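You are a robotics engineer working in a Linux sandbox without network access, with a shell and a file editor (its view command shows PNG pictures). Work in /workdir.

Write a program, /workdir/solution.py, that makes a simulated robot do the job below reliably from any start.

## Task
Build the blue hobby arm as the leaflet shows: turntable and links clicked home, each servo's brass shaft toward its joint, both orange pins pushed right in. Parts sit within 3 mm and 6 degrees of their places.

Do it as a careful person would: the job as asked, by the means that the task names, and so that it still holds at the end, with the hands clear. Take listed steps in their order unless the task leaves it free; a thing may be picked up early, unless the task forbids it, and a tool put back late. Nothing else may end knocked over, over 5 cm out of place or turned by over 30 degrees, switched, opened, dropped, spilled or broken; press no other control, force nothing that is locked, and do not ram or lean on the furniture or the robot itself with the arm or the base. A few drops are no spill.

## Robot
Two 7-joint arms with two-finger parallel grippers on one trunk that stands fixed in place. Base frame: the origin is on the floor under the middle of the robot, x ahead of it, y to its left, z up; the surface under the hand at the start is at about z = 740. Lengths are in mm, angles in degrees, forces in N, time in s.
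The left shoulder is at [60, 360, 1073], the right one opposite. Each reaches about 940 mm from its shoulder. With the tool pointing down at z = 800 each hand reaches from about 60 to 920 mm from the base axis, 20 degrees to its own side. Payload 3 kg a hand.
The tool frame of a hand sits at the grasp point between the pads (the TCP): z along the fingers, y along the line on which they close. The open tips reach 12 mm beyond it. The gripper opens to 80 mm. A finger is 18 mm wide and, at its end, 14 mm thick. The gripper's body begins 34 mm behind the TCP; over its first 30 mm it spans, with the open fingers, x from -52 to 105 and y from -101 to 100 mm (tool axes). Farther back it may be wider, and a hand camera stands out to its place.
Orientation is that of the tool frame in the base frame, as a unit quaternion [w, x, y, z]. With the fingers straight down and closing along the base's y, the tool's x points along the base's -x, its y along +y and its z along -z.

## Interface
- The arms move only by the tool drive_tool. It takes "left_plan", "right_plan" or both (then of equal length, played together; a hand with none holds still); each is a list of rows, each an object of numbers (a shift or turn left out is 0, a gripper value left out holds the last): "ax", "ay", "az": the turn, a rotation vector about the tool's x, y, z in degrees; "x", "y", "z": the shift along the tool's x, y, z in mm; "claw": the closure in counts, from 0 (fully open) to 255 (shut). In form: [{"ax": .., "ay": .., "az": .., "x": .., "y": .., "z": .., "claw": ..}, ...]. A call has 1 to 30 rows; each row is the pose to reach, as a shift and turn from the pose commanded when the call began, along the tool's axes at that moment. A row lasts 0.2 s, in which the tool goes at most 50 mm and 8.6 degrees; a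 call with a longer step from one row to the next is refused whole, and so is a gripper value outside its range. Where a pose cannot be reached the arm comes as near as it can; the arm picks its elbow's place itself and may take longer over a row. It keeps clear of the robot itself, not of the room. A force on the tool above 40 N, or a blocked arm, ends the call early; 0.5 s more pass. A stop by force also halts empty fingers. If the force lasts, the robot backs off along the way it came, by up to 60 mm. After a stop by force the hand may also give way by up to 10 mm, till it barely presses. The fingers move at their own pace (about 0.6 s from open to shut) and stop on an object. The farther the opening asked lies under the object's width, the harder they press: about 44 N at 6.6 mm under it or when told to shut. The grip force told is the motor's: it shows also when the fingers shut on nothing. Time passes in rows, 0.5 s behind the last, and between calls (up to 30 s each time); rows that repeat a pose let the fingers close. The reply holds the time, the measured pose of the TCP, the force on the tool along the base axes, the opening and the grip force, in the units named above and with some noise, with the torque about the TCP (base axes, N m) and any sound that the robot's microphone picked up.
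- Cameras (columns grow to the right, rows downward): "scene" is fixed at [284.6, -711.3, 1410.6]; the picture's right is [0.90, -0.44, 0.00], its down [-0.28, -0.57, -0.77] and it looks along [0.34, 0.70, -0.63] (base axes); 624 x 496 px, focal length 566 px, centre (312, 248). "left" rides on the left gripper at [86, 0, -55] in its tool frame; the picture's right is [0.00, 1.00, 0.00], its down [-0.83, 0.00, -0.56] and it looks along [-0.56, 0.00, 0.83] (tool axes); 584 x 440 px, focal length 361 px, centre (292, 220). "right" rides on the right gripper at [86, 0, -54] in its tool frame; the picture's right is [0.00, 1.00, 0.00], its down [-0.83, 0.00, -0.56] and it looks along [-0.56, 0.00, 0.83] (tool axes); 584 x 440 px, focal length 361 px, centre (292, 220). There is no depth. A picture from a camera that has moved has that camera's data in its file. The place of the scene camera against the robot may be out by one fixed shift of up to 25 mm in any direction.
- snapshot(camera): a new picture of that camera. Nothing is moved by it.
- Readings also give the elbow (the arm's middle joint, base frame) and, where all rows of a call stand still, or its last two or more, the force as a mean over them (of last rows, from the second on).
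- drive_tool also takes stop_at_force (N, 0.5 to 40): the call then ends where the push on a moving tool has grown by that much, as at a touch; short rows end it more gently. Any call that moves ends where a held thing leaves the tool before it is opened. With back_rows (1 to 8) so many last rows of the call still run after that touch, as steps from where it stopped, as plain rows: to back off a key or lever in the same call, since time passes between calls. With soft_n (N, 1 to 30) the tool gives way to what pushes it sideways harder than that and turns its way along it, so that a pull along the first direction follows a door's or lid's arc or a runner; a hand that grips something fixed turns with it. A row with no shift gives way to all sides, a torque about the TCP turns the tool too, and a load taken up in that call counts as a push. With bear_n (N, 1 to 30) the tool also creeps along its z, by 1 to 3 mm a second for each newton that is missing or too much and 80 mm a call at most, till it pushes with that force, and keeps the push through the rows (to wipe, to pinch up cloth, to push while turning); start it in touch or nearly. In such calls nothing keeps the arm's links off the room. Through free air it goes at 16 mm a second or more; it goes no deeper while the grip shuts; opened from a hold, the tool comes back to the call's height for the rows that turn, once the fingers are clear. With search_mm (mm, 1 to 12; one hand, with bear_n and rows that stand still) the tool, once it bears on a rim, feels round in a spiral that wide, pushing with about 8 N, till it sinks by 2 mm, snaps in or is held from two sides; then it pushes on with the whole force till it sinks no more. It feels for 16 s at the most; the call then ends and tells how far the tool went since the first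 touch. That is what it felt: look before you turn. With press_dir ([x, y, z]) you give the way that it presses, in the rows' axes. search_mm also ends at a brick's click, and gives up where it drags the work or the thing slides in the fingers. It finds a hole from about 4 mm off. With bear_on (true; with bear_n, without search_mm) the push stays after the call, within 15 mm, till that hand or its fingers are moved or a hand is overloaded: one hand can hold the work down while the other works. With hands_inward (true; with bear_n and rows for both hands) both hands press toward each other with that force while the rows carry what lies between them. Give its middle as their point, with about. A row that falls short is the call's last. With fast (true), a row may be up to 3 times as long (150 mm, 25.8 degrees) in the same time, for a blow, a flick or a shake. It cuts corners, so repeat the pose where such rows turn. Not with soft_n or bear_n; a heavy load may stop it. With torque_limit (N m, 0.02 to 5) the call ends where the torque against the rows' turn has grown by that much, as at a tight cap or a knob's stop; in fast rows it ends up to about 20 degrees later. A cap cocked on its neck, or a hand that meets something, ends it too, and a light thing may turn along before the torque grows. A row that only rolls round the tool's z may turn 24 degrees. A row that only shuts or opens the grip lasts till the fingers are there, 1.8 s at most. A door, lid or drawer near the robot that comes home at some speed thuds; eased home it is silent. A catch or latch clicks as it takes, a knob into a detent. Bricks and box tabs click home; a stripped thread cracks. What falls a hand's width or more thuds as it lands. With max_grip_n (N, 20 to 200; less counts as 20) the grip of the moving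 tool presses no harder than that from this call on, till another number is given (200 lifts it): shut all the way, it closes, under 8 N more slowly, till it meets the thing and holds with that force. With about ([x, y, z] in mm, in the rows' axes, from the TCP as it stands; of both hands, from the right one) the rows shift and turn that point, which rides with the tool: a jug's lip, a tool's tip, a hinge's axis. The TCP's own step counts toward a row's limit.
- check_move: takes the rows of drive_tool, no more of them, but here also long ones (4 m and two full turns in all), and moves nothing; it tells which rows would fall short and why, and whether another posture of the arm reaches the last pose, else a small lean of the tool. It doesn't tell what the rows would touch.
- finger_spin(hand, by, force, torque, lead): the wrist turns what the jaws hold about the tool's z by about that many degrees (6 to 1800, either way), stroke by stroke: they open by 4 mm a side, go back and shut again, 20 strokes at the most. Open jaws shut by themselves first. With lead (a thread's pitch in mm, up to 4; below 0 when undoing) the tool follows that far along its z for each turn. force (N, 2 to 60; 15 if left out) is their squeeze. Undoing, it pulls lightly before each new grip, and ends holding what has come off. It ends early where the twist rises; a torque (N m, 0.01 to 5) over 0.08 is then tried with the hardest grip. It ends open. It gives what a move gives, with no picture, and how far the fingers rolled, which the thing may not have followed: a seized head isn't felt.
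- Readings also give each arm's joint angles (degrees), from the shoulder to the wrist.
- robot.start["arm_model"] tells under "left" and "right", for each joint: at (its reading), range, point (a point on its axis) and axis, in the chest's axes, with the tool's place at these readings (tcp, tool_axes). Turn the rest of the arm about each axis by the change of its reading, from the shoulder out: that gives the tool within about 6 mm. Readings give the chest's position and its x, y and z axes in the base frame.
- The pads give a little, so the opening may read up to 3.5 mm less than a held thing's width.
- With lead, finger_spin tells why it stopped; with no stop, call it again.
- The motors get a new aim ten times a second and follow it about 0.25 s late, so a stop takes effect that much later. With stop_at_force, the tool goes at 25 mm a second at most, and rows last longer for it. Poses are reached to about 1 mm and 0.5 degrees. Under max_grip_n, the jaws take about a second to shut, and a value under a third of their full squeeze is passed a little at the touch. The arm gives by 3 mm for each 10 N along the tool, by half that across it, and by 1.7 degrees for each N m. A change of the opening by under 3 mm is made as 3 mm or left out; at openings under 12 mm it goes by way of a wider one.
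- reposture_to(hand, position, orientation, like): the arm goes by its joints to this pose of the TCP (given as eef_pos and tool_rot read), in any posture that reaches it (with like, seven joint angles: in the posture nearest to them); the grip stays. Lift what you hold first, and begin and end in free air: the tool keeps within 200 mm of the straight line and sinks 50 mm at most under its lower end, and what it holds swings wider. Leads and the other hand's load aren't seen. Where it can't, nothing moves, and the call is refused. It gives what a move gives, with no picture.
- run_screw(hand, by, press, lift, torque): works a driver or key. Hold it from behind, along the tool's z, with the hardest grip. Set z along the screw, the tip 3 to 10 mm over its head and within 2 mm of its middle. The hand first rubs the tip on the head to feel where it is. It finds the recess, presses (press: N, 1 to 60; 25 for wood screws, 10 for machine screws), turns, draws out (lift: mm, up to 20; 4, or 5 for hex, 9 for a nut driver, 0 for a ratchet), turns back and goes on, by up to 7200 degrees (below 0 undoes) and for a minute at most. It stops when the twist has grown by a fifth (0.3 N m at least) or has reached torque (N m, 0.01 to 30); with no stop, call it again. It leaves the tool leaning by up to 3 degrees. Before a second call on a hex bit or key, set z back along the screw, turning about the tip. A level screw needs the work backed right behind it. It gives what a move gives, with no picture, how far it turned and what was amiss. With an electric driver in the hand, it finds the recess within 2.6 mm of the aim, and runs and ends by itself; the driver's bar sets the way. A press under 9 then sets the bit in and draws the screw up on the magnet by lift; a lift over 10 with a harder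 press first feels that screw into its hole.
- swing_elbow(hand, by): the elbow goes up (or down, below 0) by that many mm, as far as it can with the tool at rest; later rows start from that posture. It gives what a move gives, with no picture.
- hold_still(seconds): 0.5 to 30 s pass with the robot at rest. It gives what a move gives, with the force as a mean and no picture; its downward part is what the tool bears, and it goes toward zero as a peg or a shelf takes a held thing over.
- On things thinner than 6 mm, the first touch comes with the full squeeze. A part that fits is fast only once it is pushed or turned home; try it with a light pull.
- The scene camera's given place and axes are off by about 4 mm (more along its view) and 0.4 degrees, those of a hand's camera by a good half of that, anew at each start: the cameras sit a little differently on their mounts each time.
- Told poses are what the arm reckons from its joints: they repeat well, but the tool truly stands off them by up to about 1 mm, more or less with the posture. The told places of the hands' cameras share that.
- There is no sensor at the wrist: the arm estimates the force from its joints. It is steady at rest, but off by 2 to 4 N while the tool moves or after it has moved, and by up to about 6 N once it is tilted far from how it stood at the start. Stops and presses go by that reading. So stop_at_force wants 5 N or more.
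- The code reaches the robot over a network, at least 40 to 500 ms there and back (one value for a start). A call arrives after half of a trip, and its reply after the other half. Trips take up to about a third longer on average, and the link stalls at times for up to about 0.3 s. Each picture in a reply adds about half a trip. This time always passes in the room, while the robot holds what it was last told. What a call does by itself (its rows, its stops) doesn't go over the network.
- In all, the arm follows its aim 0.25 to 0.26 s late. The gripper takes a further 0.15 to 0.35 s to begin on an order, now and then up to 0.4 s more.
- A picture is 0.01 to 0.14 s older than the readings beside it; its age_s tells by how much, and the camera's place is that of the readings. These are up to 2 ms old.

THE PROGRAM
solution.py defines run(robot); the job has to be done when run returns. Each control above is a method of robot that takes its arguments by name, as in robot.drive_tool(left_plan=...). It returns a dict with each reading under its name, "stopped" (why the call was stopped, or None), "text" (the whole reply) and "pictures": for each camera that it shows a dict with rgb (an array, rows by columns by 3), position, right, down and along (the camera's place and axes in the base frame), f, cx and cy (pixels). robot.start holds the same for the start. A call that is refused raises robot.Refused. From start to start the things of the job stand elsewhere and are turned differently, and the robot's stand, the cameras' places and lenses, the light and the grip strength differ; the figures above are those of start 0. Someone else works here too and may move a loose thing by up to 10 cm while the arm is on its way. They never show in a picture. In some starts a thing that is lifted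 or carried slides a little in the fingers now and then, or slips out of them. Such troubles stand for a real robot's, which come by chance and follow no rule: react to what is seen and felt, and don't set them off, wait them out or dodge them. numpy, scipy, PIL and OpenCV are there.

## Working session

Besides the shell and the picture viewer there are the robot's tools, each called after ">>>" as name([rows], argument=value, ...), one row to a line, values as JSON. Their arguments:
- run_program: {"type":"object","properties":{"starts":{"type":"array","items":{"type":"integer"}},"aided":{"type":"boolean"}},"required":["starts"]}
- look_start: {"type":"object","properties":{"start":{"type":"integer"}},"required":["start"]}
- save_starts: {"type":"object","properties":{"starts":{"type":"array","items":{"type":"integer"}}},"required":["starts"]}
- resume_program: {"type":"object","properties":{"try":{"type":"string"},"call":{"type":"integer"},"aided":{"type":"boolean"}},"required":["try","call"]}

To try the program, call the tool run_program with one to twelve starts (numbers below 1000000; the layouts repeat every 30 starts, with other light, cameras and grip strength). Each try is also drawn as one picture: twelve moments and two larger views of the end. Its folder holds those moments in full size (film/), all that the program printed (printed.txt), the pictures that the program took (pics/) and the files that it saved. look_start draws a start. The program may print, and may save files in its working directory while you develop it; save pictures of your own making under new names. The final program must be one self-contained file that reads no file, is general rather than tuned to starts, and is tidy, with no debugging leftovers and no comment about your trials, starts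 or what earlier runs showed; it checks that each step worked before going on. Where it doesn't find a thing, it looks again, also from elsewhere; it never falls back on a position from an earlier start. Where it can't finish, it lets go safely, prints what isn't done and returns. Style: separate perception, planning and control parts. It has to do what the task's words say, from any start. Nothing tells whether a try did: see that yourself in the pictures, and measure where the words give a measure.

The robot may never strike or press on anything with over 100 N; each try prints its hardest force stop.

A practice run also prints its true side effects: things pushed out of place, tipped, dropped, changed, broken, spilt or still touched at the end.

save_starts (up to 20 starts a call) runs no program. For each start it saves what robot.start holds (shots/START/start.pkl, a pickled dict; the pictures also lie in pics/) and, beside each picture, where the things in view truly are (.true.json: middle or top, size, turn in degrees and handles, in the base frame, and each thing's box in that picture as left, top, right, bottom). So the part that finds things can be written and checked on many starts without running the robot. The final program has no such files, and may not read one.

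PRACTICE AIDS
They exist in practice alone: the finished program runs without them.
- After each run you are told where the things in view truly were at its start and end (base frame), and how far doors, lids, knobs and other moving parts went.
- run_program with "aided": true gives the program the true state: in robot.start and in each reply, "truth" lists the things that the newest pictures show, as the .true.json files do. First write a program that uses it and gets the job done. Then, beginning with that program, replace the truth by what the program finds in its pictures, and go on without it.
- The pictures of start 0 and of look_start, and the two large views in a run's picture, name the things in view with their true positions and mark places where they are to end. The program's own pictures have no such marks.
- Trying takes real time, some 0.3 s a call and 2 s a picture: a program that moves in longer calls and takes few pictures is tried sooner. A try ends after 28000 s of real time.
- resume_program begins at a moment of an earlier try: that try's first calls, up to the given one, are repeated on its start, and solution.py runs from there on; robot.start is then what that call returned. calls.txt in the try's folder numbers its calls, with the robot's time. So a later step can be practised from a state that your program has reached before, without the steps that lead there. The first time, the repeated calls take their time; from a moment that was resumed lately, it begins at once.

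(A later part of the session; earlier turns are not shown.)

```bash
cd /workdir; cat src/h_plan.py
```

```text
class Grip:
    """A way to hold a thing: the tool's pose in the thing's frame, the width between the pads, and a cost."""

    def __init__(self, tool, width, cost=0.0):
        self.tool, self.width, self.cost = tool, width, cost

    def opening(self, spare):
        return round(min(max(self.width + spare, 13), 80))


@lru_cache(None)
def grips_of(kind):
    grips, symmetric = [], len(kind.symmetries) > 1
    for middle, axis, width, cost in kind.sites:
        points, needs = hand_points(round(width + 4))
        along = unit(np.cross(axis, Y) if axis[2] else -Z)
        for closing in (axis,) if symmetric else (axis, -axis):
            level = pose(np.array([np.cross(closing, along), closing, along]).T, middle)
            for short, extra in ((0, 0), (4, 0.6), (7, 2)):
                tools = np.array([level @ turn(Y, angle) @ shift(0, 0, -PAD_MIDDLE - short)
                                  for angle in range(0, 360, 15 if symmetric else 10)])
                clear = (kind.shape.gap(apply(tools, points), 10) - needs).min(1) > 0
                grips += [Grip(tool, width, cost + extra) for tool in tools[clear]]
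    return grips


def slid(tools, offsets):
    out = np.broadcast_to(tools, np.broadcast_shapes(tools.shape, np.shape(offsets)[:-1] + (4, 4))).copy()
    out[..., :3, 3] += offsets
    return out


def track(tool, way, length):
    """Poses along a straight way, closer together at its start."""
    return slid(tool, np.array([0, 0.1, 0.24, 0.42, 0.68, 1])[:, None] * length * way)


def crowding(room):
    """The cost of having little spare room."""
    return np.where(room < 0, np.inf, 1.2 * np.exp(-np.maximum(room, 0) / 2.5))


def follows(arm, space, joints, goals):
    """Whether an arm can go from a posture to some nearby poses without a change of posture."""
    found, reached = arm.solve(np.array(goals), joints, ease=False, margin=4)
    return reached.all() and np.abs(found - joints).max() < 0.6 and space.arm_room(arm, found).min() > 0


class Access:
    """How a hand gets at a thing at some place: with which grip and posture, along which
    way (lift) the thing leaves the place, and along which (retreat) the empty hand does."""

    RETREAT = 55.0

    def __init__(self, arm, space, thing, grip, lift, joints, cost):
        self.arm, self.space, self.thing, self.grip, self.lift = arm, space, thing, grip, lift
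        self.joints, self.cost, self.tool = joints, cost, thing.pose @ grip.tool
        self.opening = self.retreat = None

    @cached_property
    def extra(self):
        """What a close check adds to the cost; it also settles the opening and the retreat."""
        loaded = track(self.tool, self.lift, 1)
        cost = crowding(self.space.hand_room(loaded, self.grip.width).min() + 0.5) / 2
        with_thing, least = self.space.plus(self.thing.body), np.inf
        for spare, dearer in ((14, 0), (7, 0.5)) if np.isfinite(cost) else ():
            for way in (-self.tool[:3, 2], unit(self.lift)):
                empty = track(self.tool, way, self.RETREAT)
                own = dearer + crowding(with_thing.hand_room(empty, self.grip.opening(spare)).min())
                if own < least - 0.05 and follows(self.arm, self.space, self.joints, [empty[-1], loaded[-1]]):
                    least, self.opening, self.retreat = own, self.grip.opening(spare), way * self.RETREAT
        return float(cost + least)


class Combination:
    """Several choices, of which each is made at its best."""

    def __init__(self, cost, *choices):
        self.choices, self.cost = choices, cost + sum(min(option.cost for option in choice) for choice in choices)
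        self.own_cost, self.chosen = cost, []

    @cached_property
    def extra(self):
        for choice in self.choices:
            self.chosen.append(best_of(choice, 12))
            if not self.chosen[-1]:
                return np.inf
        return self.own_cost + sum(option.cost + option.extra for option in self.chosen) - self.cost


def best_of(options, limit=120):
    """The cheapest of some options, with no more close checks than needed; None if all fail."""
    best, least = None, np.inf
    for option in sorted(options, key=lambda option: option.cost)[:limit]:
        if option.cost + 0.3 < least and option.cost + option.extra < least:
            best, least = option, option.cost + option.extra
    return best


def by_grip(accesses):
    groups = {}
    for access in accesses:
        groups.setdefault((access.arm, access.grip), []).append(access)
    return groups


def pairings(picks, placings):
    """The combinations of a pick and a placing by one hand with one grip."""
    picks, placings = by_grip(picks), by_grip(placings)
    return [Combination(key[1].cost, picks[key], placings[key]) for key in picks if key in placings]


def varied(accesses, count):
    """The cheapest accesses, less those whose grips are much like one of a cheaper access."""
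    left, kept = sorted(accesses, key=lambda access: access.cost + access.grip.cost), []
    features = np.array([[*access.grip.tool[:3, 3] / 7, *access.grip.tool[:3, ::2].ravel() / 0.35] for access in left])
    open_ones = np.ones(len(left), bool)
    while open_ones.any() and len(kept) < count:
        kept.append(left[open_ones.argmax()])
        open_ones &= np.linalg.norm(features - features[open_ones.argmax()], axis=1) > 1
    return kept


class Handover:
    """A part goes from the hand of one access to that of another, in the air near a spot."""

    SPARE = 12

    def __init__(self, giver, taker, spot, room):
        self.giver, self.taker, self.spot = giver, taker, spot
        self.cost = sum(access.cost + access.grip.cost for access in (giver, taker)) + 2 * crowding(room)
        self.where = self.postures = None

    def meetings(self):
        """Poses of the part at which each hand points to the other's side."""
        giving, taking = self.giver.grip.tool[:3, 2], self.taker.grip.tool[:3, 2]
        across = SIDE[self.taker.arm.hand] * Y
        level = pose(Rotation.align_vectors([across], [giving - taking])[0].as_matrix())
        level = level @ shift(-(self.giver.grip.tool + self.taker.grip.tool)[:3, 3] / 2)
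        return np.array([shift(self.spot + height * Z) @ turn(Z, yaw) @ turn(Y, roll) @ level
                         for height in (0, 70) for yaw in (0, -30, 30) for roll in range(0, 360, 30)])

    @cached_property
    def extra(self):
        """What a close check adds to the cost; it also settles where and in which postures the hands meet."""
        pair, kind = (self.giver, self.taker), self.taker.thing.kind
        for one, another in (pair, pair[::-1]):
            near = Space([(kind.shape, shift(2 * TABLE * Z)),
                          (hand_shape(another.grip.opening(self.SPARE)), shift(2 * TABLE * Z) @ another.grip.tool)])
            way = track(shift(2 * TABLE * Z) @ one.grip.tool, -one.grip.tool[:3, 2], Access.RETREAT)
            if near.hand_room(way, one.grip.opening(self.SPARE)).min() < 0:
                return np.inf
        if not np.isfinite(self.giver.extra + self.taker.extra):
            return np.inf
        space, places = self.taker.space, self.meetings()
        for access in pair:
            tools = places @ access.grip.tool
            places = places[(tools[:, 2, 2] < 0.35) & (space.hand_room(tools, 40, 30) > 25)]
            if not len(places):
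                return np.inf
        joints, costs = zip(*[Mover(a.arm, space, a.arm.home, 40).postures(places @ a.grip.tool) for a in pair])
        costs = sum(costs) + (places[:, 2, 3] - self.spot[2]) / 200
        for i in np.argsort(costs)[:min(6, np.isfinite(costs).sum())]:
            if all(self.keeps_clear(pair[a], joints[a][i], pair[1 - a], joints[1 - a][i], places[i]) for a in (0, 1)):
                self.where, self.postures = places[i], (joints[0][i], joints[1][i])
                return self.giver.extra + self.taker.extra + costs[i]
        return np.inf

    def keeps_clear(self, access, joints, another, its_joints, where):
        tool = where @ access.grip.tool
        links = Space([], balls=list(zip(another.arm.balls(its_joints)[0], Arm.BALL_RADII)))
        space = self.taker.space.beside(another.arm, its_joints, 40)
        return links.hand_room(tool[None], 40)[0] > 5 and follows(
            access.arm, space, joints, [tool, tool @ shift(-Access.RETREAT * Z)])


def handovers(givers, takers, spot):
    """The handovers from some accesses to others in which the hands seem to miss each other."""
    found = []
    for hand in HANDS:
        own = varied([access for access in givers if access.arm.hand == hand], 40)
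        others = varied([access for access in takers if access.arm.hand != hand], 150)
        points = hand_points(30)[0][spread(hand_points(30)[0], 260)]
        for giver in own if others else ():
            tools = (inverse(giver.grip.tool) @ np.array([taker.grip.tool for taker in others])).astype(np.float32)
            rooms = hand_shape(30).gap(apply(tools, points), 14).min(1) - 5
            found += [Handover(giver, taker, spot, room) for taker, room in zip(others, rooms) if room > 0]
    return found


def look_pose(mount, eye, heading, dip):
    """The tool's pose at which its camera is at the eye and looks so."""
    camera = shift(eye) @ turn(Z, heading) @ turn(Y, 90 + dip) @ turn(Z, 90)
    return camera @ inverse(mount)


class Planner:
    """Chooses grips, places and viewpoints for two arms."""

    def __init__(self, arms):
        self.arms = arms

    def accesses(self, space, kind, places, grips, lift, hands):
        """The accesses to a thing at any of some places that pass a first check."""
        if not grips:
            return []
        tools = (places[:, None] @ np.array([grip.tool for grip in grips])).reshape(-1, 4, 4)
        openings = np.tile([grip.opening(7) for grip in grips], len(places))
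        left = np.flatnonzero((tools[:, 2, 2] < 0.3) & (apply(tools, hand_shape(20).corners)[..., 2].min(1) > TABLE))
        room = np.full(len(tools), -1.0)
        for opening in set(openings[left]):
            own = left[openings[left] == opening]
            room[own] = space.hand_room(tools[own], opening)
        left, found = np.flatnonzero(room > 0), []
        for arm in [self.arms[hand] for hand in hands] if len(left) else ():
            joints, costs = Mover(arm, space, arm.home, 80).postures(tools[left])
            found += [Access(arm, space, Thing(kind, places[i // len(grips)]), grips[i % len(grips)], lift, posture, cost)
                      for i, posture, cost in zip(left, joints, costs + crowding(room[left]) / 2) if np.isfinite(cost)]
        return found

    def picks(self, space, thing, grips=None):
        places = thing.pose @ thing.kind.symmetries
        return self.accesses(space, thing.kind, places, grips or grips_of(thing.kind), 60 * Z, HANDS)

    def fittings(self, space, step, seat, grips, hands=HANDS):
        """The accesses by which a held part can be put into its seat."""
        way = seat[:3, :3] @ step.way
        places = slid(seat @ step.kind.symmetries, -step.shortfall * way)
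        found = self.accesses(space, step.kind, places, grips, -way * (step.depth + 15 - step.shortfall), hands)
        for access in found:
            access.cost += 0.6 * (1 - access.tool[:3, 2] @ way)
        return found

    def direct(self, space, step, seat, picks):
        """The best pick and fitting with one grip, or None."""
        grips = list(dict.fromkeys(pick.grip for pick in picks))
        return best_of(pairings(picks, self.fittings(space, step, seat, grips)))

    def press(self, space, step, part, seat):
        """The arm, the tool's pose and the posture with which shut jaws touch a part's button, or None."""
        way, button = seat[:3, :3] @ step.way, apply(part.pose, step.button)
        frame = pose(Rotation.align_vectors([way], [Z])[0].as_matrix(), button)
        tilts = np.tile(np.arange(-75, 76, 15), 12)
        tools = np.array([frame @ turn(Z, 30 * (i // 11)) @ turn(Y, tilt) @ shift(8.8 * np.sign(tilt), 0, -11.7)
                          for i, tilt in enumerate(tilts)])
        depth = (seat[:3, 3] - part.pose[:3, 3]) @ way
        with_part = space.plus(part.body)
        room = np.min([space.hand_room(slid(tools, (depth + 1) * way), 0)]
                      + [with_part.hand_room(slid(tools, -back * way), 0) for back in (8, 18, 30)], 0)
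        left, options = np.flatnonzero(room > 0), []
        for arm in self.arms.values() if len(left) else ():
            joints, costs = Mover(arm, space, arm.home, 0).postures(tools[left])
            options += zip(costs + crowding(room[left]) + np.abs(tilts[left]) / 60, [arm] * len(left), tools[left], joints)
        for cost, arm, tool, joints in sorted(options, key=lambda option: option[0]):
            if np.isfinite(cost) and follows(arm, space, joints, [slid(tool, -30 * way), slid(tool, (depth + 5) * way)]):
                return arm, tool, joints
        return None

    def lookouts(self, mover, mount, points, distance, unlike=()):
        """Poses and postures from which a hand's camera sees some points well, and not from
        the same side as some other eyes; the best first."""
        middle = points.mean(0)
        aims = [(heading, dip, far) for heading in range(0, 360, 20) for dip in (22, 38, 54, 70) for far in (1, 1.3, 1.8)]
        ways = np.array([(turn(Z, heading) @ turn(Y, dip))[:3, 0] for heading, dip, _ in aims])
        eyes = middle - ways * distance * np.array(aims)[:, 2:]
        tools = np.array([look_pose(mount, eye, heading, dip) for eye, (heading, dip, _) in zip(eyes, aims)])
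        costs = crowding(mover.room(tools) - 10) + 1.5 * np.log(np.array(aims)[:, 2])
        for eye in unlike:
            costs += 2.5 * (ways @ unit(middle - eye)) ** 2
        left = np.flatnonzero(np.isfinite(costs))
        if not len(left):
            return []
        joints, strains = mover.postures(tools[left])
        costs[left] += strains
        for i in left[np.isfinite(strains)]:
            costs[i] += 8 * mover.space.hidden(eyes[i], points).mean()
        return [(tools[left[i]], joints[i]) for i in np.argsort(costs[left]) if np.isfinite(strains[i])]

    def layings(self, space, kind, grips, hands, base):
        """The accesses by which a held part can be laid down on a bare spot, away from the base."""
        spots, bare = space.clutter.bare_spots(18)
        radius = kind.shape.radius
        room = bare
        for shape, where in space.bodies:
            room = np.minimum(room, cKDTree(apply(where, shape.creases[0])[:, :2]).query(spots[:, :2])[0])
        from_base = np.linalg.norm((spots - base.centre)[:, :2], axis=1)
        worth = (np.minimum(room - radius, 70) - np.maximum(190 + radius / 2 - from_base, 0)
                 - 0.15 * np.linalg.norm((spots - (450, 0, 0))[:, :2], axis=1))
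        worth[(room < radius + 12) | (spots[:, 0] > base.centre[0])] = -np.inf
        places = []
        while len(places) < 2 and np.isfinite(worth.max()):
            spot = spots[worth.argmax()]
            worth[np.linalg.norm(spots - spot, axis=1) < 80] = -np.inf
            yaws = range(0, 360, 30) if len(kind.firm_rests) > 1 else range(0, 360, 15)
            places.append([shift(spot + 0.5 * Z) @ turn(Z, yaw) @ shift(*-apply(rest, kind.shape.centre)[:2], 0) @ rest @ same
                           for rest in kind.firm_rests for yaw in yaws for same in kind.symmetries[:8 if kind is PIN else 2]])
        return self.accesses(space, kind, np.vstack(places), grips, 60 * Z, hands) if places else []
```

```bash
cd /workdir; cat src/j_build.py
```

```text
# Camera places (x, y, heading, dip) high over the table: the first in the robot's frame, the others from the base.
FIRST_LOOKS = {"right": [(340, -240, 0, 56), (400, -300, 40, 56)], "left": [(340, -40, 0, 56), (400, 300, -40, 56)]}
SURVEY = {"right": [(-130, -215, 0, 62), (-120, -480, 0, 56), (-60, -330, -45, 56), (-150, -535, 90, 56), (70, -495, 90, 56),
                    (100, -175, 135, 56), (30, -275, 180, 64), (-70, -75, -90, 60)],
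          "left": [(-330, 225, -45, 56), (-110, 105, 0, 62), (-110, 385, -90, 56), (70, 285, -90, 56), (50, 45, 180, 64),
                   (-10, -75, 90, 60)]}
SURVEY_HEIGHT = TABLE + 370
BASE_LOOKS = [(0, 56, 260), (60, 50, 280), (140, 65, 240), (-70, 56, 260)]


def unseen_space(far):
    """What the arms keep out of till they have seen the table: all that is low, and the leaflet's side."""
    solids = box((0, 1300), 2000, (TABLE, TABLE + 135), OTHER) + box((far, 1300), 2000, (TABLE, TABLE + 265), OTHER)
    return Space([(Shape(solids), np.eye(4))])


class Worker:
    """Moves the arms about the scene, looks at it and handles its parts."""

    def __init__(self, robot):
        self.machine = Machine(robot)
        self.planner = Planner(self.machine.arms)
        self.scene, self.unseen = None, unseen_space(800)
        self.holder = self.load = self.width = None
        self.last_seen = {}

    def space(self, *without):
        return self.unseen or Space(self.scene.bodies(*without), self.scene.clutter)

    def held_bodies(self):
        return [(self.load.kind.shape, self.machine.tool(self.holder) @ self.load.pose)] if self.load else []

    def mover(self, hand):
        machine, idle = self.machine, other(hand)
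        space = self.space().beside(machine.arms[idle], machine.joints(idle), machine.opening(idle))
        return Mover(machine.arms[hand], space.plus(*self.held_bodies()) if self.holder == idle else space,
                     machine.joints(hand), machine.opening(hand), self.load if self.holder == hand else None)

    def travel(self, hand, tool, joints):
        self.machine.travel(self.mover(hand), tool, joints)

    def try_travel(self, hand, tool):
        """Goes to a pose in any posture; returns whether it could."""
        mover = self.mover(hand)
        (joints,), (cost,) = mover.postures(tool[None])
        if not np.isfinite(cost) or mover.room(tool[None])[0] < 5 or mover.path(joints) is None:
            return False
        self.travel(hand, tool, joints)
        return True

    def park(self, hand):
        aside = pose(DOWNWARD, (330, 580 * SIDE[hand], 1130))
        if np.linalg.norm((self.machine.tool(hand) - aside)[:3, 3]) > 20 and not self.try_travel(hand, aside):
            raise Trouble(f"the {hand} arm cannot get out of the way")

    def view(self, hand):
        machine, idle = self.machine, other(hand)
        screen = hand_shape(round(machine.opening(idle))), machine.tool(idle)
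        return View(machine.picture(hand), machine.rigs[hand], machine.opening(hand), [screen])

    def views_from(self, hand, looks):
        """Views from those of some camera places (eye, heading, dip) that the hand can get to."""
        self.park(other(hand))
        mount = self.machine.rigs[hand].mount
        return [self.view(hand) for look in looks if self.try_travel(hand, look_pose(mount, *look))]

    def high_views(self, hand, origin, places):
        return self.views_from(hand, [((origin[0] + x, origin[1] + y, SURVEY_HEIGHT), heading, dip)
                                      for x, y, heading, dip in places])

    def learn_colours(self, views):
        for rig in self.machine.rigs.values():
            rig.wood = wood_colour([view.rgb for view in views if view.rig is rig])

    def survey(self):
        """Finds the base, calibrates the cameras on it, and finds all else on the table."""
        views, base = [], None
        for places in zip(*FIRST_LOOKS.values()):
            if not base:
                for hand, place in zip(FIRST_LOOKS, places):
                    views += self.high_views(hand, (0, 0), [place])
                self.learn_colours(views)
                base = find_base(views)
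        if not base:
            raise Trouble("the base is nowhere to be seen")
        self.unseen = unseen_space(base.centre[0] + 180)
        for hand in HANDS:
            views += self.high_views(hand, base.centre, SURVEY[hand])
            aims = [(-SIDE[hand] * heading, dip, far) for heading, dip, far in BASE_LOOKS]
            views += self.views_from(hand, [(base.centre - far * (turn(Z, heading) @ turn(Y, dip))[:3, 0], heading, dip)
                                            for heading, dip, far in aims])
        self.scene = Scene(base, views)
        for kind in self.scene.missing():
            self.scene.search(kind, views)
        self.scene.map_clutter(views)
        self.unseen = None
        return views

    def look_at(self, hand, mover, points, distance, unlike=()):
        """Takes a hand to where its camera sees some points well; returns whether it could."""
        for tool, joints in self.planner.lookouts(mover, self.machine.rigs[hand].mount, points, distance, unlike)[:6]:
            if self.mover(hand).path(joints) is not None:
                self.travel(hand, tool, joints)
                return True
        return False

    def close_views(self, points, count, distance, unlike=()):
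        """So many views of some points from different sides, by the nearer hand or else by the other."""
        views, nearer = [], HANDS[int(points[:, 1].mean() < 0)]
        for hand in (nearer, other(nearer)):
            while len(views) < count:
                self.park(other(hand))
                if not self.look_at(hand, self.mover(hand), points, distance, [*unlike, *(view.eye for view in views)]):
                    break
                views.append(self.view(hand))
        return views

    def watch(self, hand, joints, tools, points):
        """Has the other hand look at some points from the side, clear of this hand at some poses near a posture."""
        mover, arm = self.mover(other(hand)), self.machine.arms[hand]
        for posture in arm.solve(np.array(tools), joints, ease=False, margin=3)[0]:
            mover.space = mover.space.beside(arm, posture, self.machine.opening(hand) + 14)
        eye = (self.machine.tool(hand) @ self.machine.rigs[hand].mount)[:3, 3]
        return self.look_at(other(hand), mover, points, 170, [eye])

    def find(self, kind, near):
        """Looks for a thing that is not where it was: first round that place, then everywhere."""
        around = lifted(circle(70, 12) + near[:2], TABLE + 10)
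        views = self.close_views(around, 3, 300)
        if self.scene.search(kind, views, near[:2] + np.array([[-170], [170]])):
            return
        for hand in HANDS:
            views += self.high_views(hand, self.scene.base.centre, SURVEY[hand])
        if not self.scene.search(kind, views):
            raise Trouble(f"the {kind.name} is nowhere to be seen")

    def lose(self, thing, why):
        self.scene.things.remove(thing)
        self.last_seen[thing.kind] = thing.centre
        raise Trouble(f"the {thing.kind.name} {why}")

    def inspect(self, thing):
        """Takes a close look at a loose thing, and returns the views."""
        views = self.close_views(thing.probes, 1, 110 + 1.2 * thing.kind.shape.radius)
        if not self.scene.review(thing, views):
            self.lose(thing, "is not where it was")
        return views

    def check_load(self):
        if self.load and not self.width - 4.5 < self.machine.opening(self.holder) < self.width + 4:
            kind, self.last_seen[self.load.kind] = self.load.kind, self.held_centre
            self.holder = self.load = None
            raise Trouble(f"the {kind.name} slipped out")

    def grasp(self, thing, pick, views):
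        """Picks a thing up."""
        machine, hand, planned = self.machine, pick.arm.hand, thing.pose
        self.park(other(hand))
        machine.set_opening(hand, pick.opening)
        self.travel(hand, slid(pick.tool, pick.retreat), pick.joints)
        above, view = machine.tool(hand), self.view(hand)
        match = self.scene.review(thing, views + [view])
        if not match or not match.fits(view):
            self.lose(thing, "is not where it was")
        change = inverse(planned) @ pick.tool
        if self.space().hand_room((thing.pose @ change)[None], pick.opening)[0] < -0.6 or thing.kind.apart(planned, thing.pose) > 6:
            raise Trouble(f"the {thing.kind.name} lies otherwise than it seemed")
        goal = match.as_seen(view) @ change
        machine.glide(hand, slid(goal, pick.retreat * 0.6))
        if machine.feel(hand, goal) < 2.5:
            machine.set_opening(hand, 0)
            if pick.grip.width - 4.5 < machine.opening(hand) < pick.grip.width + 2:
                self.scene.things.remove(thing)
                self.take(hand, thing.kind, pick.grip)
                machine.feel(hand, slid(machine.tool(hand), pick.lift), 15, 0)
                return self.check_load()
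            machine.set_opening(hand, pick.opening)
        machine.glide(hand, above)
        raise Trouble(f"the jaws missed the {thing.kind.name}")

    def take(self, hand, kind, grip):
        self.holder, self.load, self.width = hand, Thing(kind, inverse(grip.tool)), grip.width

    @property
    def held_centre(self):
        return apply(self.machine.tool(self.holder), self.load.centre)

    @property
    def grip(self):
        return Grip(inverse(self.load.pose), self.width)

    def release(self, access):
        """Lets go of the load, draws the hand back, and returns the part as a thing of the scene."""
        machine, hand = self.machine, self.holder
        thing = Thing(self.load.kind, machine.tool(hand) @ self.load.pose)
        machine.set_opening(hand, access.opening)
        self.scene.things.append(thing)
        self.holder = self.load = None
        machine.feel(hand, slid(machine.tool(hand), access.retreat), 12, 4)
        return thing

    def lay_down(self):
        """Lays the load on a bare spot."""
        machine, hand = self.machine, self.holder
        laying = best_of(self.planner.layings(self.space(), self.load.kind, [self.grip], [hand], self.scene.base))
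        if not laying:
            raise Trouble(f"there is no place for the {self.load.kind.name}")
        self.park(other(hand))
        self.travel(hand, slid(laying.tool, 0.6 * laying.lift), laying.joints)
        self.check_load()
        machine.feel(hand, laying.tool, 5)
        self.release(laying)

    def hand_over(self, handover):
        """Passes the load to the other hand."""
        machine, giver, taker, grip = self.machine, self.holder, other(self.holder), handover.taker.grip
        self.park(taker)
        self.travel(giver, handover.where @ self.grip.tool, handover.postures[0])
        self.check_load()
        machine.set_opening(taker, grip.opening(Handover.SPARE))
        back = shift(-Access.RETREAT * Z)
        self.travel(taker, handover.where @ grip.tool @ back, handover.postures[1])
        views, planned = [self.view(giver), self.view(taker)], self.load.pose
        match = self.scene.in_jaws(self.load, views, ARM_WOBBLE)
        if not match.is_sound or self.load.kind.apart(planned, self.load.pose) > 4:
            raise Trouble(f"the {self.load.kind.name} has slid")
        goal = match.as_seen(views[1]) @ grip.tool
        machine.glide(taker, goal @ shift(-0.6 * Access.RETREAT * Z))
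        if machine.feel(taker, goal) < 2.5:
            machine.set_opening(taker, 0)
            if grip.width - 4.5 < machine.opening(taker) < grip.width + 2:
                machine.set_opening(giver, self.grip.opening(Handover.SPARE))
                self.take(taker, self.load.kind, grip)
                machine.feel(giver, machine.tool(giver) @ back, 12, 4)
                return self.check_load()
            machine.set_opening(taker, grip.opening(Handover.SPARE))
        machine.glide(taker, goal @ back)
        raise Trouble(f"the other hand missed the {self.load.kind.name}")


class Builder(Worker):
    """Goes through the leaflet's steps."""

    def joint_points(self, step, part):
        """Points on a part and on its parent near the place where they meet."""
        points = np.vstack([part.probes, self.scene.parent(step).probes])
        return points[np.argsort(np.linalg.norm(points - self.scene.seat(step)[:3, 3], axis=1))[:len(points) * 2 // 3]]

    def line_up(self, step, fitting, hands):
        """Brings the load straight before its seat, by sight; returns the tool's pose at which it is in."""
        machine, hand, parent = self.machine, self.holder, self.scene.parent(step)
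        on_parent, way = inverse(parent.pose) @ fitting.thing.pose, -unit(fitting.lift)
        for _ in range(4):
            views, planned = [self.view(eye) for eye in hands], self.load.pose
            self.scene.anchor(parent, views, self.held_bodies())
            match = self.scene.in_jaws(self.load, views, NO_WOBBLE)
            if not match.is_sound or self.load.kind.apart(planned, self.load.pose) > 4:
                raise Trouble(f"the {step.kind.name} has slid")
            place = parent.pose @ on_parent
            goal = machine.tool(hand) @ inverse(views[0].tool) @ place @ inverse(self.load.pose)
            _, aside, angle = misplacement(step, place, match.pose)
            if aside < 2 and angle < 2:
                break
            machine.glide(hand, slid(goal, fitting.lift), 4)
        for before in (4, 7, 10, 12.5):
            machine.glide(hand, slid(goal, fitting.lift + before * way), 2)
        self.check_load()
        return goal

    def fit(self, step, fitting):
        """Puts the load into its seat, and returns it as a thing of the scene."""
        machine, hand, way = self.machine, self.holder, -unit(fitting.lift)
        self.park(other(hand))
        self.travel(hand, slid(fitting.tool, fitting.lift), fitting.joints)
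        self.check_load()
        points = self.joint_points(step, Thing(step.kind, slid(fitting.thing.pose, fitting.lift)))
        watched = self.watch(hand, fitting.joints, [fitting.tool, slid(fitting.tool, fitting.retreat)], points)
        hands = [hand, other(hand)][:1 + watched]
        goal = self.line_up(step, fitting, hands)
        machine.feel(hand, slid(goal, -(1.5 if step.clicks else 0.5) * way), 6, 30)
        short = (goal - machine.tool(hand))[:3, 3] @ way
        if short > 4:
            machine.glide(hand, slid(goal, fitting.lift), 5)
            raise Trouble(f"the {step.kind.name} does not go in")
        return self.release(fitting), hands

    def measure(self, step, part, views):
        """How far a part that was put in stands out of its seat, or None if it isn't in it."""
        self.scene.anchor(self.scene.parent(step), views, [])
        seat = self.scene.seat(step)
        guesses = [slid(part.pose, (seat - part.pose)[:3, 3] * share) for share in (0, 1)]
        match = max((Match(part.kind, guess, views, self.scene.bodies(part), slack=spreads(2, 3), wobble=NO_WOBBLE)
                     for guess in guesses), key=lambda match: match.merit)
        if not match.is_sound:
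            return None
        part.pose = match.pose
        out, aside, angle = misplacement(step, seat, part.pose)
        return out if aside < 2.5 and angle < 5 else None

    def press(self, step, part):
        """Pushes a part home with the fingertips."""
        machine, seat = self.machine, self.scene.seat(step)
        way, plan = seat[:3, :3] @ step.way, self.planner.press(self.space(part), step, part, seat)
        if not plan:
            raise Trouble(f"the {step.kind.name} cannot be pressed")
        arm, tool, joints = plan
        self.park(other(arm.hand))
        machine.set_opening(arm.hand, 0)
        self.travel(arm.hand, slid(tool, -30 * way), joints)
        view = self.view(arm.hand)
        self.scene.anchor(self.scene.parent(step), [view], [])
        tool = machine.tool(arm.hand) @ inverse(view.tool) @ tool
        for before in (14, 8, 3):
            machine.glide(arm.hand, slid(tool, -before * way), 4)
        out = (seat - part.pose)[:3, 3] @ way
        if step.clicks:
            machine.push(arm.hand, way, 31)
        else:
            machine.feel(arm.hand, slid(tool, (out - 0.5) * way), 6)
        machine.glide(arm.hand, slid(tool, -30 * way), 6)

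    def finish(self, step, part, hands):
        """Checks a part that was put in, and presses it home."""
        views = [self.view(hand) for hand in hands]
        for presses in range(4):
            out = self.measure(step, part, views)
            if out is None:
                break
            if out < 1.0 and (presses or not step.clicks):
                self.scene.built.append(part)
                return
            self.press(step, part)
            views = self.close_views(self.joint_points(step, part), 2, 170)
        raise Trouble(f"the {step.kind.name} is not home")

    def meeting_spot(self):
        return np.array([self.scene.base.centre[0] - 220, 0, TABLE + 150])

    def deliver(self, step):
        """Puts the load in, or else passes it to the other hand, or else lays it down."""
        space, seat, planner = self.space(), self.scene.seat(step), self.planner
        fitting = best_of(planner.fittings(space, step, seat, [self.grip], [self.holder]))
        if fitting:
            return self.finish(step, *self.fit(step, fitting))
        holding = Access(self.machine.arms[self.holder], space, self.load, self.grip, Z, None, 0)
        holding.extra = 0
        takers = planner.fittings(space, step, seat, grips_of(step.kind), [other(self.holder)])
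        handover = best_of(handovers([holding], takers, self.meeting_spot()))
        return self.hand_over(handover) if handover else self.lay_down()

    def best_pick(self, space, step, seat, picks):
        """The pick that leads to a fitting at the least cost, by itself or through a handover, and that cost."""
        direct = self.planner.direct(space, step, seat, picks)
        options = [(direct.chosen[0], direct.cost + direct.extra)] if direct else []
        if picks and (not direct or options[0][1] > 6):
            takers = self.planner.fittings(space, step, seat, grips_of(step.kind))
            handover = best_of(handovers(picks, takers, self.meeting_spot()))
            options += [(handover.giver, handover.cost + handover.extra + 1)] if handover else []
        return min(options, key=lambda option: option[1], default=(None, np.inf))

    def set_aside(self, thing):
        views, space = self.inspect(thing), self.space(thing)
        picks = varied(self.planner.picks(space, thing), 30)
        grips = [pick.grip for pick in picks]
        plan = best_of(pairings(picks, self.planner.layings(space, thing.kind, grips, HANDS, self.scene.base)))
        if not plan:
            raise Trouble(f"the {thing.kind.name} cannot be picked up")
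        self.grasp(thing, plan.chosen[0], views)
        self.lay_down()

    def fetch(self, step):
        """Picks up the part for a step."""
        seat = self.scene.seat(step)
        thing = min(self.scene.loose(step.kind), key=lambda thing: np.linalg.norm(thing.centre - seat[:3, 3]))
        views, space = self.inspect(thing), self.space(thing)
        pick = self.best_pick(space, step, seat, self.planner.picks(space, thing))[0]
        return self.grasp(thing, pick, views) if pick else self.set_aside(thing)

    def crowded(self):
        """The loose parts that lie on the base, or will be hard to get at once the arm stands beside them."""
        base, standing, found = self.scene.base, {BASE: self.scene.base.pose}, []
        bodies, left = [], self.scene.loose()
        for step in STEPS:
            seat = standing[step.kind] = standing[step.parent] @ step.seat
            for thing in [thing for thing in left if thing.kind is step.kind and thing not in found]:
                distance = np.linalg.norm((thing.probes - base.centre)[:, :2], axis=1).min()
                now = Space([t.body for t in self.scene.things if t is not thing and (t in left or not t.kind.sites)],
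                            self.scene.clutter)
                then = now.plus(*bodies)
                if distance < 50 or distance < 190 and bodies and self.hindered(step, seat, thing, now, then):
                    found.append(thing)
            left = [thing for thing in left if thing is not next(t for t in left + [None] if not t or t.kind is step.kind)]
            bodies.append((step.kind.shape, seat))
        return found

    def hindered(self, step, seat, thing, now, then):
        costs = []
        for space in (now, then):
            picks = self.planner.picks(space, thing)
            plan = self.planner.direct(then, step, seat, picks) or best_of(picks)
            costs.append(plan.cost + plan.extra + 5 * isinstance(plan, Access) if plan else np.inf)
        return costs[1] > costs[0] + 1

    def keep_trying(self, is_done, action, tries=12):
        for _ in range(tries):
            try:
                self.check_load()
                for kind in list(self.last_seen):
                    self.find(kind, self.last_seen[kind])
                    del self.last_seen[kind]
                if is_done():
                    return
                action()
            except Trouble as trouble:
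                print(f"Trying again: {trouble}.")
        raise Trouble("it did not work")

    def build(self):
        self.survey()
        self.assemble()

    def assemble(self):
        for thing in self.crowded() if len(self.scene.built) == 1 and not self.load else ():
            self.keep_trying(lambda: thing not in self.scene.things and not self.load,
                             lambda: self.lay_down() if self.load else self.set_aside(thing))
        for number, step in enumerate(STEPS, 1):
            self.keep_trying(lambda: len(self.scene.built) > number,
                             lambda: self.deliver(step) if self.load else self.fetch(step))
        for hand in HANDS:
            self.park(hand)


def run(robot):
    Builder(robot).build()
```

```bash
cd /workdir; cat src/d_view.py src/e_fit.py
```

```text
# ============================================================ PERCEPTION

GAMMA = 2.2


def told_camera(picture):
    """The pose of a picture's camera: x right, y down, z along."""
    axes = np.array([picture["right"], picture["down"], picture["along"]]).T
    return pose(Rotation.from_matrix(axes).as_matrix(), picture["position"])


def wood_colour(pictures):
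    """The table's colour in one camera's pictures."""
    pixels = np.vstack([picture[::4, ::4].reshape(-1, 3) for picture in pictures]).astype(float)
    red, green, blue = pixels.T
    return np.median(pixels[(red > 1.2 * blue) & (red < 1.4 * green) & (red > 60)], 0)


def widened(mask, pixels):
    size = 2 * round(pixels) + 1
    return cv2.dilate(mask.astype(np.uint8), cv2.getStructuringElement(cv2.MORPH_ELLIPSE, (size, size))) > 0


class Rig:
    """What is known of one hand: how its camera sits and shows the table's
    colour, and how far its arm's readings are off."""

    def __init__(self, told_mount):
        self.told_mount, self.mount, self.offset, self.wood = told_mount, told_mount.copy(), np.zeros(3), None

    def true_tool(self, told):
        return shift(-self.offset) @ told


class View:
    """One picture of a hand's camera. The screens are the bodies of the robot and its load that may be in it."""

    def __init__(self, picture, rig, opening, screens=()):
        self.rgb, self.focal, self.rig, self.opening = picture["rgb"], picture["f"], rig, round(opening)
        self.centre = np.array([picture["cx"], picture["cy"]]) - 0.5
        self.height, self.width = self.rgb.shape[:2]
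        self.told_tool, self.screens = told_camera(picture) @ inverse(rig.told_mount), list(screens)
        self.settle()

    def settle(self):
        """Takes over the rig's latest calibration."""
        self.tool = self.rig.true_tool(self.told_tool)
        self.camera = self.tool @ self.rig.mount

    def correct(self, change):
        self.tool, self.camera = change @ self.tool, change @ self.camera

    @property
    def eye(self):
        return self.camera[:3, 3]

    @property
    def jaws(self):
        return jaw_shape(self.opening), self.tool

    @cached_property
    def light(self):
        """The smoothed picture in linear light, where edges lie at their true places."""
        return cv2.GaussianBlur((self.rgb.astype(np.float32) / 255) ** GAMMA, (0, 0), 0.7)

    @cached_property
    def colours(self):
        """The colour class of every pixel, judged against the table's colour."""
        logs = np.log(cv2.GaussianBlur(self.rgb.astype(np.float32), (0, 0), 0.8) + 6) - np.log(self.rig.wood + 6)
        red, blue, level = logs[..., 0] - logs[..., 1], logs[..., 2] - logs[..., 1], logs[..., 1]
        rules = [(BLUE, (red < -0.38) & (blue > 0.3)), (NAVY, (blue > 0.5) & (red < 0.1)),
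                 (ORANGE, (red > 0.2) & (red < 0.9) & (blue < -0.3)), (OTHER, (np.abs(red) > 0.38) | (blue > 0.5)),
                 (BRASS, blue < -0.28), (BLACK, level < -0.85), (WOOD, red - blue > -0.19), (WHITE, level > 0.1)]
        return np.select([rule for _, rule in rules], [colour for colour, _ in rules], GREY).astype(np.uint8)

    @cached_property
    def clear(self):
        """The pixels that the robot does not hide."""
        return ~widened(self.silhouette([self.jaws] + self.screens), 7)

    @cached_property
    def scale(self):
        """The size of every pixel near the table; 0 where its ray does not go down."""
        pixels = np.stack(np.meshgrid(np.arange(self.width), np.arange(self.height)), -1)
        sinking = -self.rays(pixels)[..., 2].astype(np.float32)
        return np.where(sinking > 0.15, (self.eye[2] - TABLE - 10) / self.focal / np.maximum(sinking, 0.15), 0)

    def project(self, points):
        local = (points - self.eye) @ self.camera[:3, :3]
        depth = np.maximum(local[..., 2], 1.0)
        return local[..., :2] / depth[..., None] * self.focal + self.centre, depth

    def rays(self, pixels):
        flat = (pixels - self.centre) / self.focal
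        return np.concatenate([flat, np.ones(flat.shape[:-1] + (1,))], -1) @ self.camera[:3, :3].T

    def covers(self, pixels, border=0):
        return ((pixels[..., 0] >= border) & (pixels[..., 0] <= self.width - 1 - border)
                & (pixels[..., 1] >= border) & (pixels[..., 1] <= self.height - 1 - border))

    def at(self, image, pixels):
        columns, rows = np.clip(np.rint(pixels), 0, (self.width - 1, self.height - 1)).astype(int).T
        return image[rows, columns]

    def on_level(self, image, corner, cell, counts):
        """An image as it falls on a level grid with its first cell at the corner."""
        lens = np.array([[self.focal, 0, self.centre[0]], [0, self.focal, self.centre[1]], Z])
        mapping = lens @ self.camera[:3, :3].T @ np.array([cell * X, cell * Y, corner - self.eye]).T
        return cv2.warpPerspective(image, mapping, tuple(counts), flags=cv2.INTER_NEAREST | cv2.WARP_INVERSE_MAP)

    def silhouette(self, bodies):
        mask = np.zeros((self.height, self.width), np.uint8)
        for shape, where in bodies:
            into_camera = inverse(self.camera) @ where
            for solid in shape.solids:
                corners = apply(into_camera, solid.corners)
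                front, behind = corners[corners[:, 2] >= 10], corners[corners[:, 2] < 10]
                if len(front) and len(behind):
                    way = behind - front[:, None]
                    cuts = front[:, None] + way * (10 - front[:, None, 2:]) / way[..., 2:]
                    front = np.vstack([front, cuts.reshape(-1, 3)])
                if len(front):
                    pixels = front[:, :2] / front[:, 2:] * self.focal + self.centre
                    cv2.fillConvexPoly(mask, cv2.convexHull(np.rint(pixels * 4).astype(np.int32)), 1, shift=2)
        return mask > 0

    def shows(self, shape, where, points, bodies):
        """Which points on a shape (in its frame) are in the picture and hidden by nothing."""
        world = apply(where, points)
        seen = self.covers(self.project(world)[0], 3)
        for body, place, shrink in ([(shape, where, 0.15), (*self.jaws, -1.2)]
                                    + [(*screen, -1.5) for screen in self.screens] + [(*b, 0.1) for b in bodies]):
            eye, local = apply(inverse(place), self.eye), apply(inverse(place), world[seen])
            way = unit(local - eye)
            near = np.linalg.norm(np.cross(body.centre - eye, way), axis=1) < body.radius + 2
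            if near.any():
                seen[np.flatnonzero(seen)[near]] = body.hits(eye, local[near], shrink)[0] > 1
        return seen

    def lines(self, shape, where, bodies):
        """Points and tangents (in the shape's frame) of the lines that it shows in this picture."""
        eye = apply(inverse(where), self.eye)
        stride = max(1, round(1.8 * np.linalg.norm(eye - shape.centre) / self.focal))
        points, tangents = [np.vstack(pair)[::stride] for pair in zip(shape.creases, shape.contours(eye))]
        end_on = np.abs((unit(points - eye) * tangents).sum(1)) > 0.97
        seen = self.shows(shape, where, points, bodies) & ~end_on
        return points[seen], tangents[seen]

    def across(self, points, tangents):
        """Pixels of points on lines, the lines' normals in the picture, and how
        a point's shift in space moves it along that normal (pixels per mm)."""
        pixels, depth = self.project(points)
        along = unit(self.project(points + 0.1 * tangents)[0] - pixels)
        normals = np.stack([-along[:, 1], along[:, 0]], 1)
        tilt = -(normals * (pixels - self.centre)).sum(1)
        gain = np.column_stack([normals * self.focal, tilt]) / depth[:, None]
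        return pixels, normals, gain @ self.camera[:3, :3].T

    def edges_near(self, pixels, normals, reach):
        """Offset along each normal of the likeliest edge, and its contrast per pixel."""
        span = math.ceil(2 * reach) + 2
        steps = np.arange(-span, span + 1) / 2
        along = np.stack([normals[:, 1], -normals[:, 0]], 1)
        line = pixels[:, None] + normals[:, None] * steps[:, None]
        profile = sum(cv2.remap(self.light, (line + side * along[:, None]).astype(np.float32), None,
                                cv2.INTER_LINEAR, borderMode=cv2.BORDER_REPLICATE) for side in (-1.2, 0, 1.2)) / 3
        slope = np.linalg.norm(profile[:, 2:] - profile[:, :-2], axis=2)
        levels = 255 * profile ** (1 / GAMMA)
        contrast = np.linalg.norm(levels[:, 3:-1] - levels[:, 1:-3], axis=2)
        before, here, after = slope[:, :-2], slope[:, 1:-1], slope[:, 2:]
        places = steps[2:-2]
        merit = np.where((here >= before) & (here > after), np.sqrt(contrast) * np.exp(-(places / reach) ** 2), 0)
        rows, best = np.arange(len(pixels)), merit.argmax(1)
        before, here, after = before[rows, best], here[rows, best], after[rows, best]
        fine = 0.25 * (before - after) / np.minimum(before - 2 * here + after, -1e-9)
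        return places[best] + np.clip(fine, -0.5, 0.5), np.where(merit[rows, best] > 0, contrast[rows, best], 0)


# How the pictures show each colour of the kit.
SHOWN_AS = {BLUE: (BLUE,), NAVY: (NAVY, BLACK), BLACK: (BLACK,), ORANGE: (ORANGE,), GREY: (GREY, WHITE, BLACK),
            WHITE: (WHITE, GREY), METAL: (WHITE, GREY), BRASS: (BRASS, ORANGE, WOOD)}
VIEW_WOBBLE = np.array([0.35] * 3 + [math.radians(0.12)] * 3)
FREE = np.array([30.0] * 3 + [0.5] * 3)
ON_TABLE = np.array([30, 30, 0.02, 1e-4, 1e-4, 0.5])


class Sighting:
    """The lines of a thing in one view. The view may be off by a little: its wobble."""

    def __init__(self, view, kind, where, bodies):
        self.view, self.shape, self.wobble = view, kind.shape, np.zeros(6)
        self.points, self.tangents = view.lines(kind.shape, where, bodies)

    def match(self, where, reach):
        """Finds the picture's edges within reach (pixels) of the lines."""
        centre = apply(where, self.shape.centre)
        seen_at = nudged(where, self.wobble, centre)
        points = apply(seen_at, self.points)
        pixels, normals, gain = self.view.across(points, self.tangents @ seen_at[:3, :3].T)
        self.rates = np.hstack([gain, np.cross(points - centre, gain)])
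        self.misses, self.contrast = self.view.edges_near(pixels, normals, reach)
        self.offsets = self.misses + self.rates @ self.wobble
        self.tolerance = np.maximum(0.35 * np.linalg.norm(gain, axis=1), 0.8)

    def equations(self, step, reach, wobble):
        """The robust normal equations for a step of the thing, with the wobble worked out."""
        self.misses = self.offsets - self.rates @ (step + self.wobble)
        weights = np.clip((self.contrast - 2) / 14, 0, 1) / (1 + (self.misses / (0.25 * reach)) ** 2) ** 2
        weighted = self.rates.T * (weights / (0.3 * reach + 0.4) ** 2)
        normal, right = weighted @ self.rates, weighted @ self.offsets
        yielding = np.linalg.inv(normal + np.diag(wobble ** -2))
        self.wobble = yielding @ (right - normal @ step)
        return normal - normal @ yielding @ normal, right - normal @ yielding @ right

    def support(self):
        """The share of the lines that lie on an edge."""
        return np.mean(np.clip((self.contrast - 2) / 4, 0, 1) * np.exp(-(self.misses / self.tolerance) ** 2))


def sightings(kind, where, views, bodies):
    found = [Sighting(view, kind, where, bodies) for view in views]
    return [sighting for sighting in found if len(sighting.points) >= 12]


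def refine(kind, guess, views, bodies, slack=None, reach=3.0, wobble=VIEW_WOBBLE,
           shares=(1, 0.7, 0.5, 0.35, 0.2, 0)):
    """The pose that lays a thing's lines on the pictures' edges, and its sightings.
    The slack is how far the guess may be off (six spreads or their covariance), the reach is in mm."""
    slack = (ON_TABLE if kind.upright else FREE) if slack is None else slack
    stiffness = np.diag(slack ** -2.0) if slack.ndim == 1 else np.linalg.inv(slack)
    where, seen, moved = guess, [], np.inf
    for share in shares:
        centre = apply(where, kind.shape.centre)
        if moved > 1.2:
            seen, moved = sightings(kind, where, views, bodies), 0
        if not seen:
            return guess, []
        reaches = [max(share * reach * s.view.focal / np.linalg.norm(centre - s.view.eye), 1.5) for s in seen]
        for sighting, pixels in zip(seen, reaches):
            sighting.match(where, pixels)
        step, back = np.zeros(6), step_between(where, guess, centre)
        for ease in (3, 1.5, 1):
            normals, rights = zip(*[s.equations(step, ease * pixels, wobble) for s, pixels in zip(seen, reaches)])
            step = np.linalg.solve(sum(normals) + stiffness, sum(rights) + stiffness @ back)
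        where = nudged(where, step, centre)
        moved += np.linalg.norm(step[:3]) + np.linalg.norm(step[3:]) * kind.shape.radius
    return where, seen


def evidence(seen):
    """The share of the lines in some sightings that fits, and their count."""
    counts = [len(sighting.points) for sighting in seen]
    return sum(sighting.support() * count for sighting, count in zip(seen, counts)) / max(sum(counts), 1), sum(counts)


def likeness(kind, where, views, bodies):
    """How much of a thing's visible surface has the right colour in the pictures; small patches count for more."""
    points, normals, colours = kind.patches
    right, seen = np.zeros(len(points)), np.zeros(len(points))
    for view in views:
        facing = (unit(apply(inverse(where), view.eye) - points) * normals).sum(1)
        telling = (facing > 0.2) & ((colours != METAL) | (normals @ where[2, :3] > 0.6))
        telling[telling] = view.shows(kind.shape, where, points[telling], bodies)
        shown = view.at(view.colours, view.project(apply(where, points))[0])
        fits = sum((colours == colour) & np.isin(shown, SHOWN_AS[colour]) for colour in set(colours))
        right, seen = right + telling * facing * fits, seen + telling * facing
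    right, seen = np.bincount(colours, right), np.bincount(colours, seen) + 1e-9
    return float(np.average(right / seen, weights=np.sqrt(seen)))


def calibrate(base, views):
    """Finds how the cameras sit and how far the arms' readings are off, from views of the base."""
    rigs = list(dict.fromkeys(view.rig for view in views))
    rig_slack = np.array([2, 2, 4] + [math.radians(0.25)] * 3 + [0.6] * 3)
    stiffness = np.diag(np.concatenate([ON_TABLE] + [rig_slack] * len(rigs)) ** -2.0)
    for reach in (5, 4, 3, 2.5, 2, 1.5, 1, 0.6, 0):
        seen, maps, reaches = sightings(BASE, base.pose, views, []), [], []
        for sighting in seen:
            view, first = sighting.view, 6 + 9 * rigs.index(sighting.view.rig)
            axes, lever = view.camera[:3, :3], base.centre - view.eye
            rates = np.eye(6, len(stiffness))
            rates[:3, first:first + 9] = np.hstack([-axes, -np.cross(axes.T, lever).T, np.eye(3)])
            rates[3:, first + 3:first + 6] = -axes
            maps.append(rates)
            reaches.append(max(reach * view.focal / np.linalg.norm(lever), 2))
            sighting.match(base.pose, reaches[-1])
        back = np.concatenate([np.zeros(6)] + [
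            [*step_between(inverse(rig.told_mount), inverse(rig.mount), np.zeros(3)), *-rig.offset] for rig in rigs])
        step = np.zeros(len(stiffness))
        for ease in (3, 1.5, 1):
            normal, right = stiffness.copy(), stiffness @ back
            for sighting, rates, pixels in zip(seen, maps, reaches):
                own_normal, own_right = sighting.equations(rates @ step, ease * pixels, VIEW_WOBBLE)
                normal, right = normal + rates.T @ own_normal @ rates, right + rates.T @ own_right
            step = np.linalg.solve(normal, right)
        base.pose = nudged(base.pose, step[:6], base.centre)
        for rig, change in zip(rigs, step[6:].reshape(-1, 9)):
            rig.mount, rig.offset = rig.mount @ nudged(np.eye(4), change[:6], np.zeros(3)), rig.offset + change[6:]
        for view in views:
            view.settle()
    return seen
```

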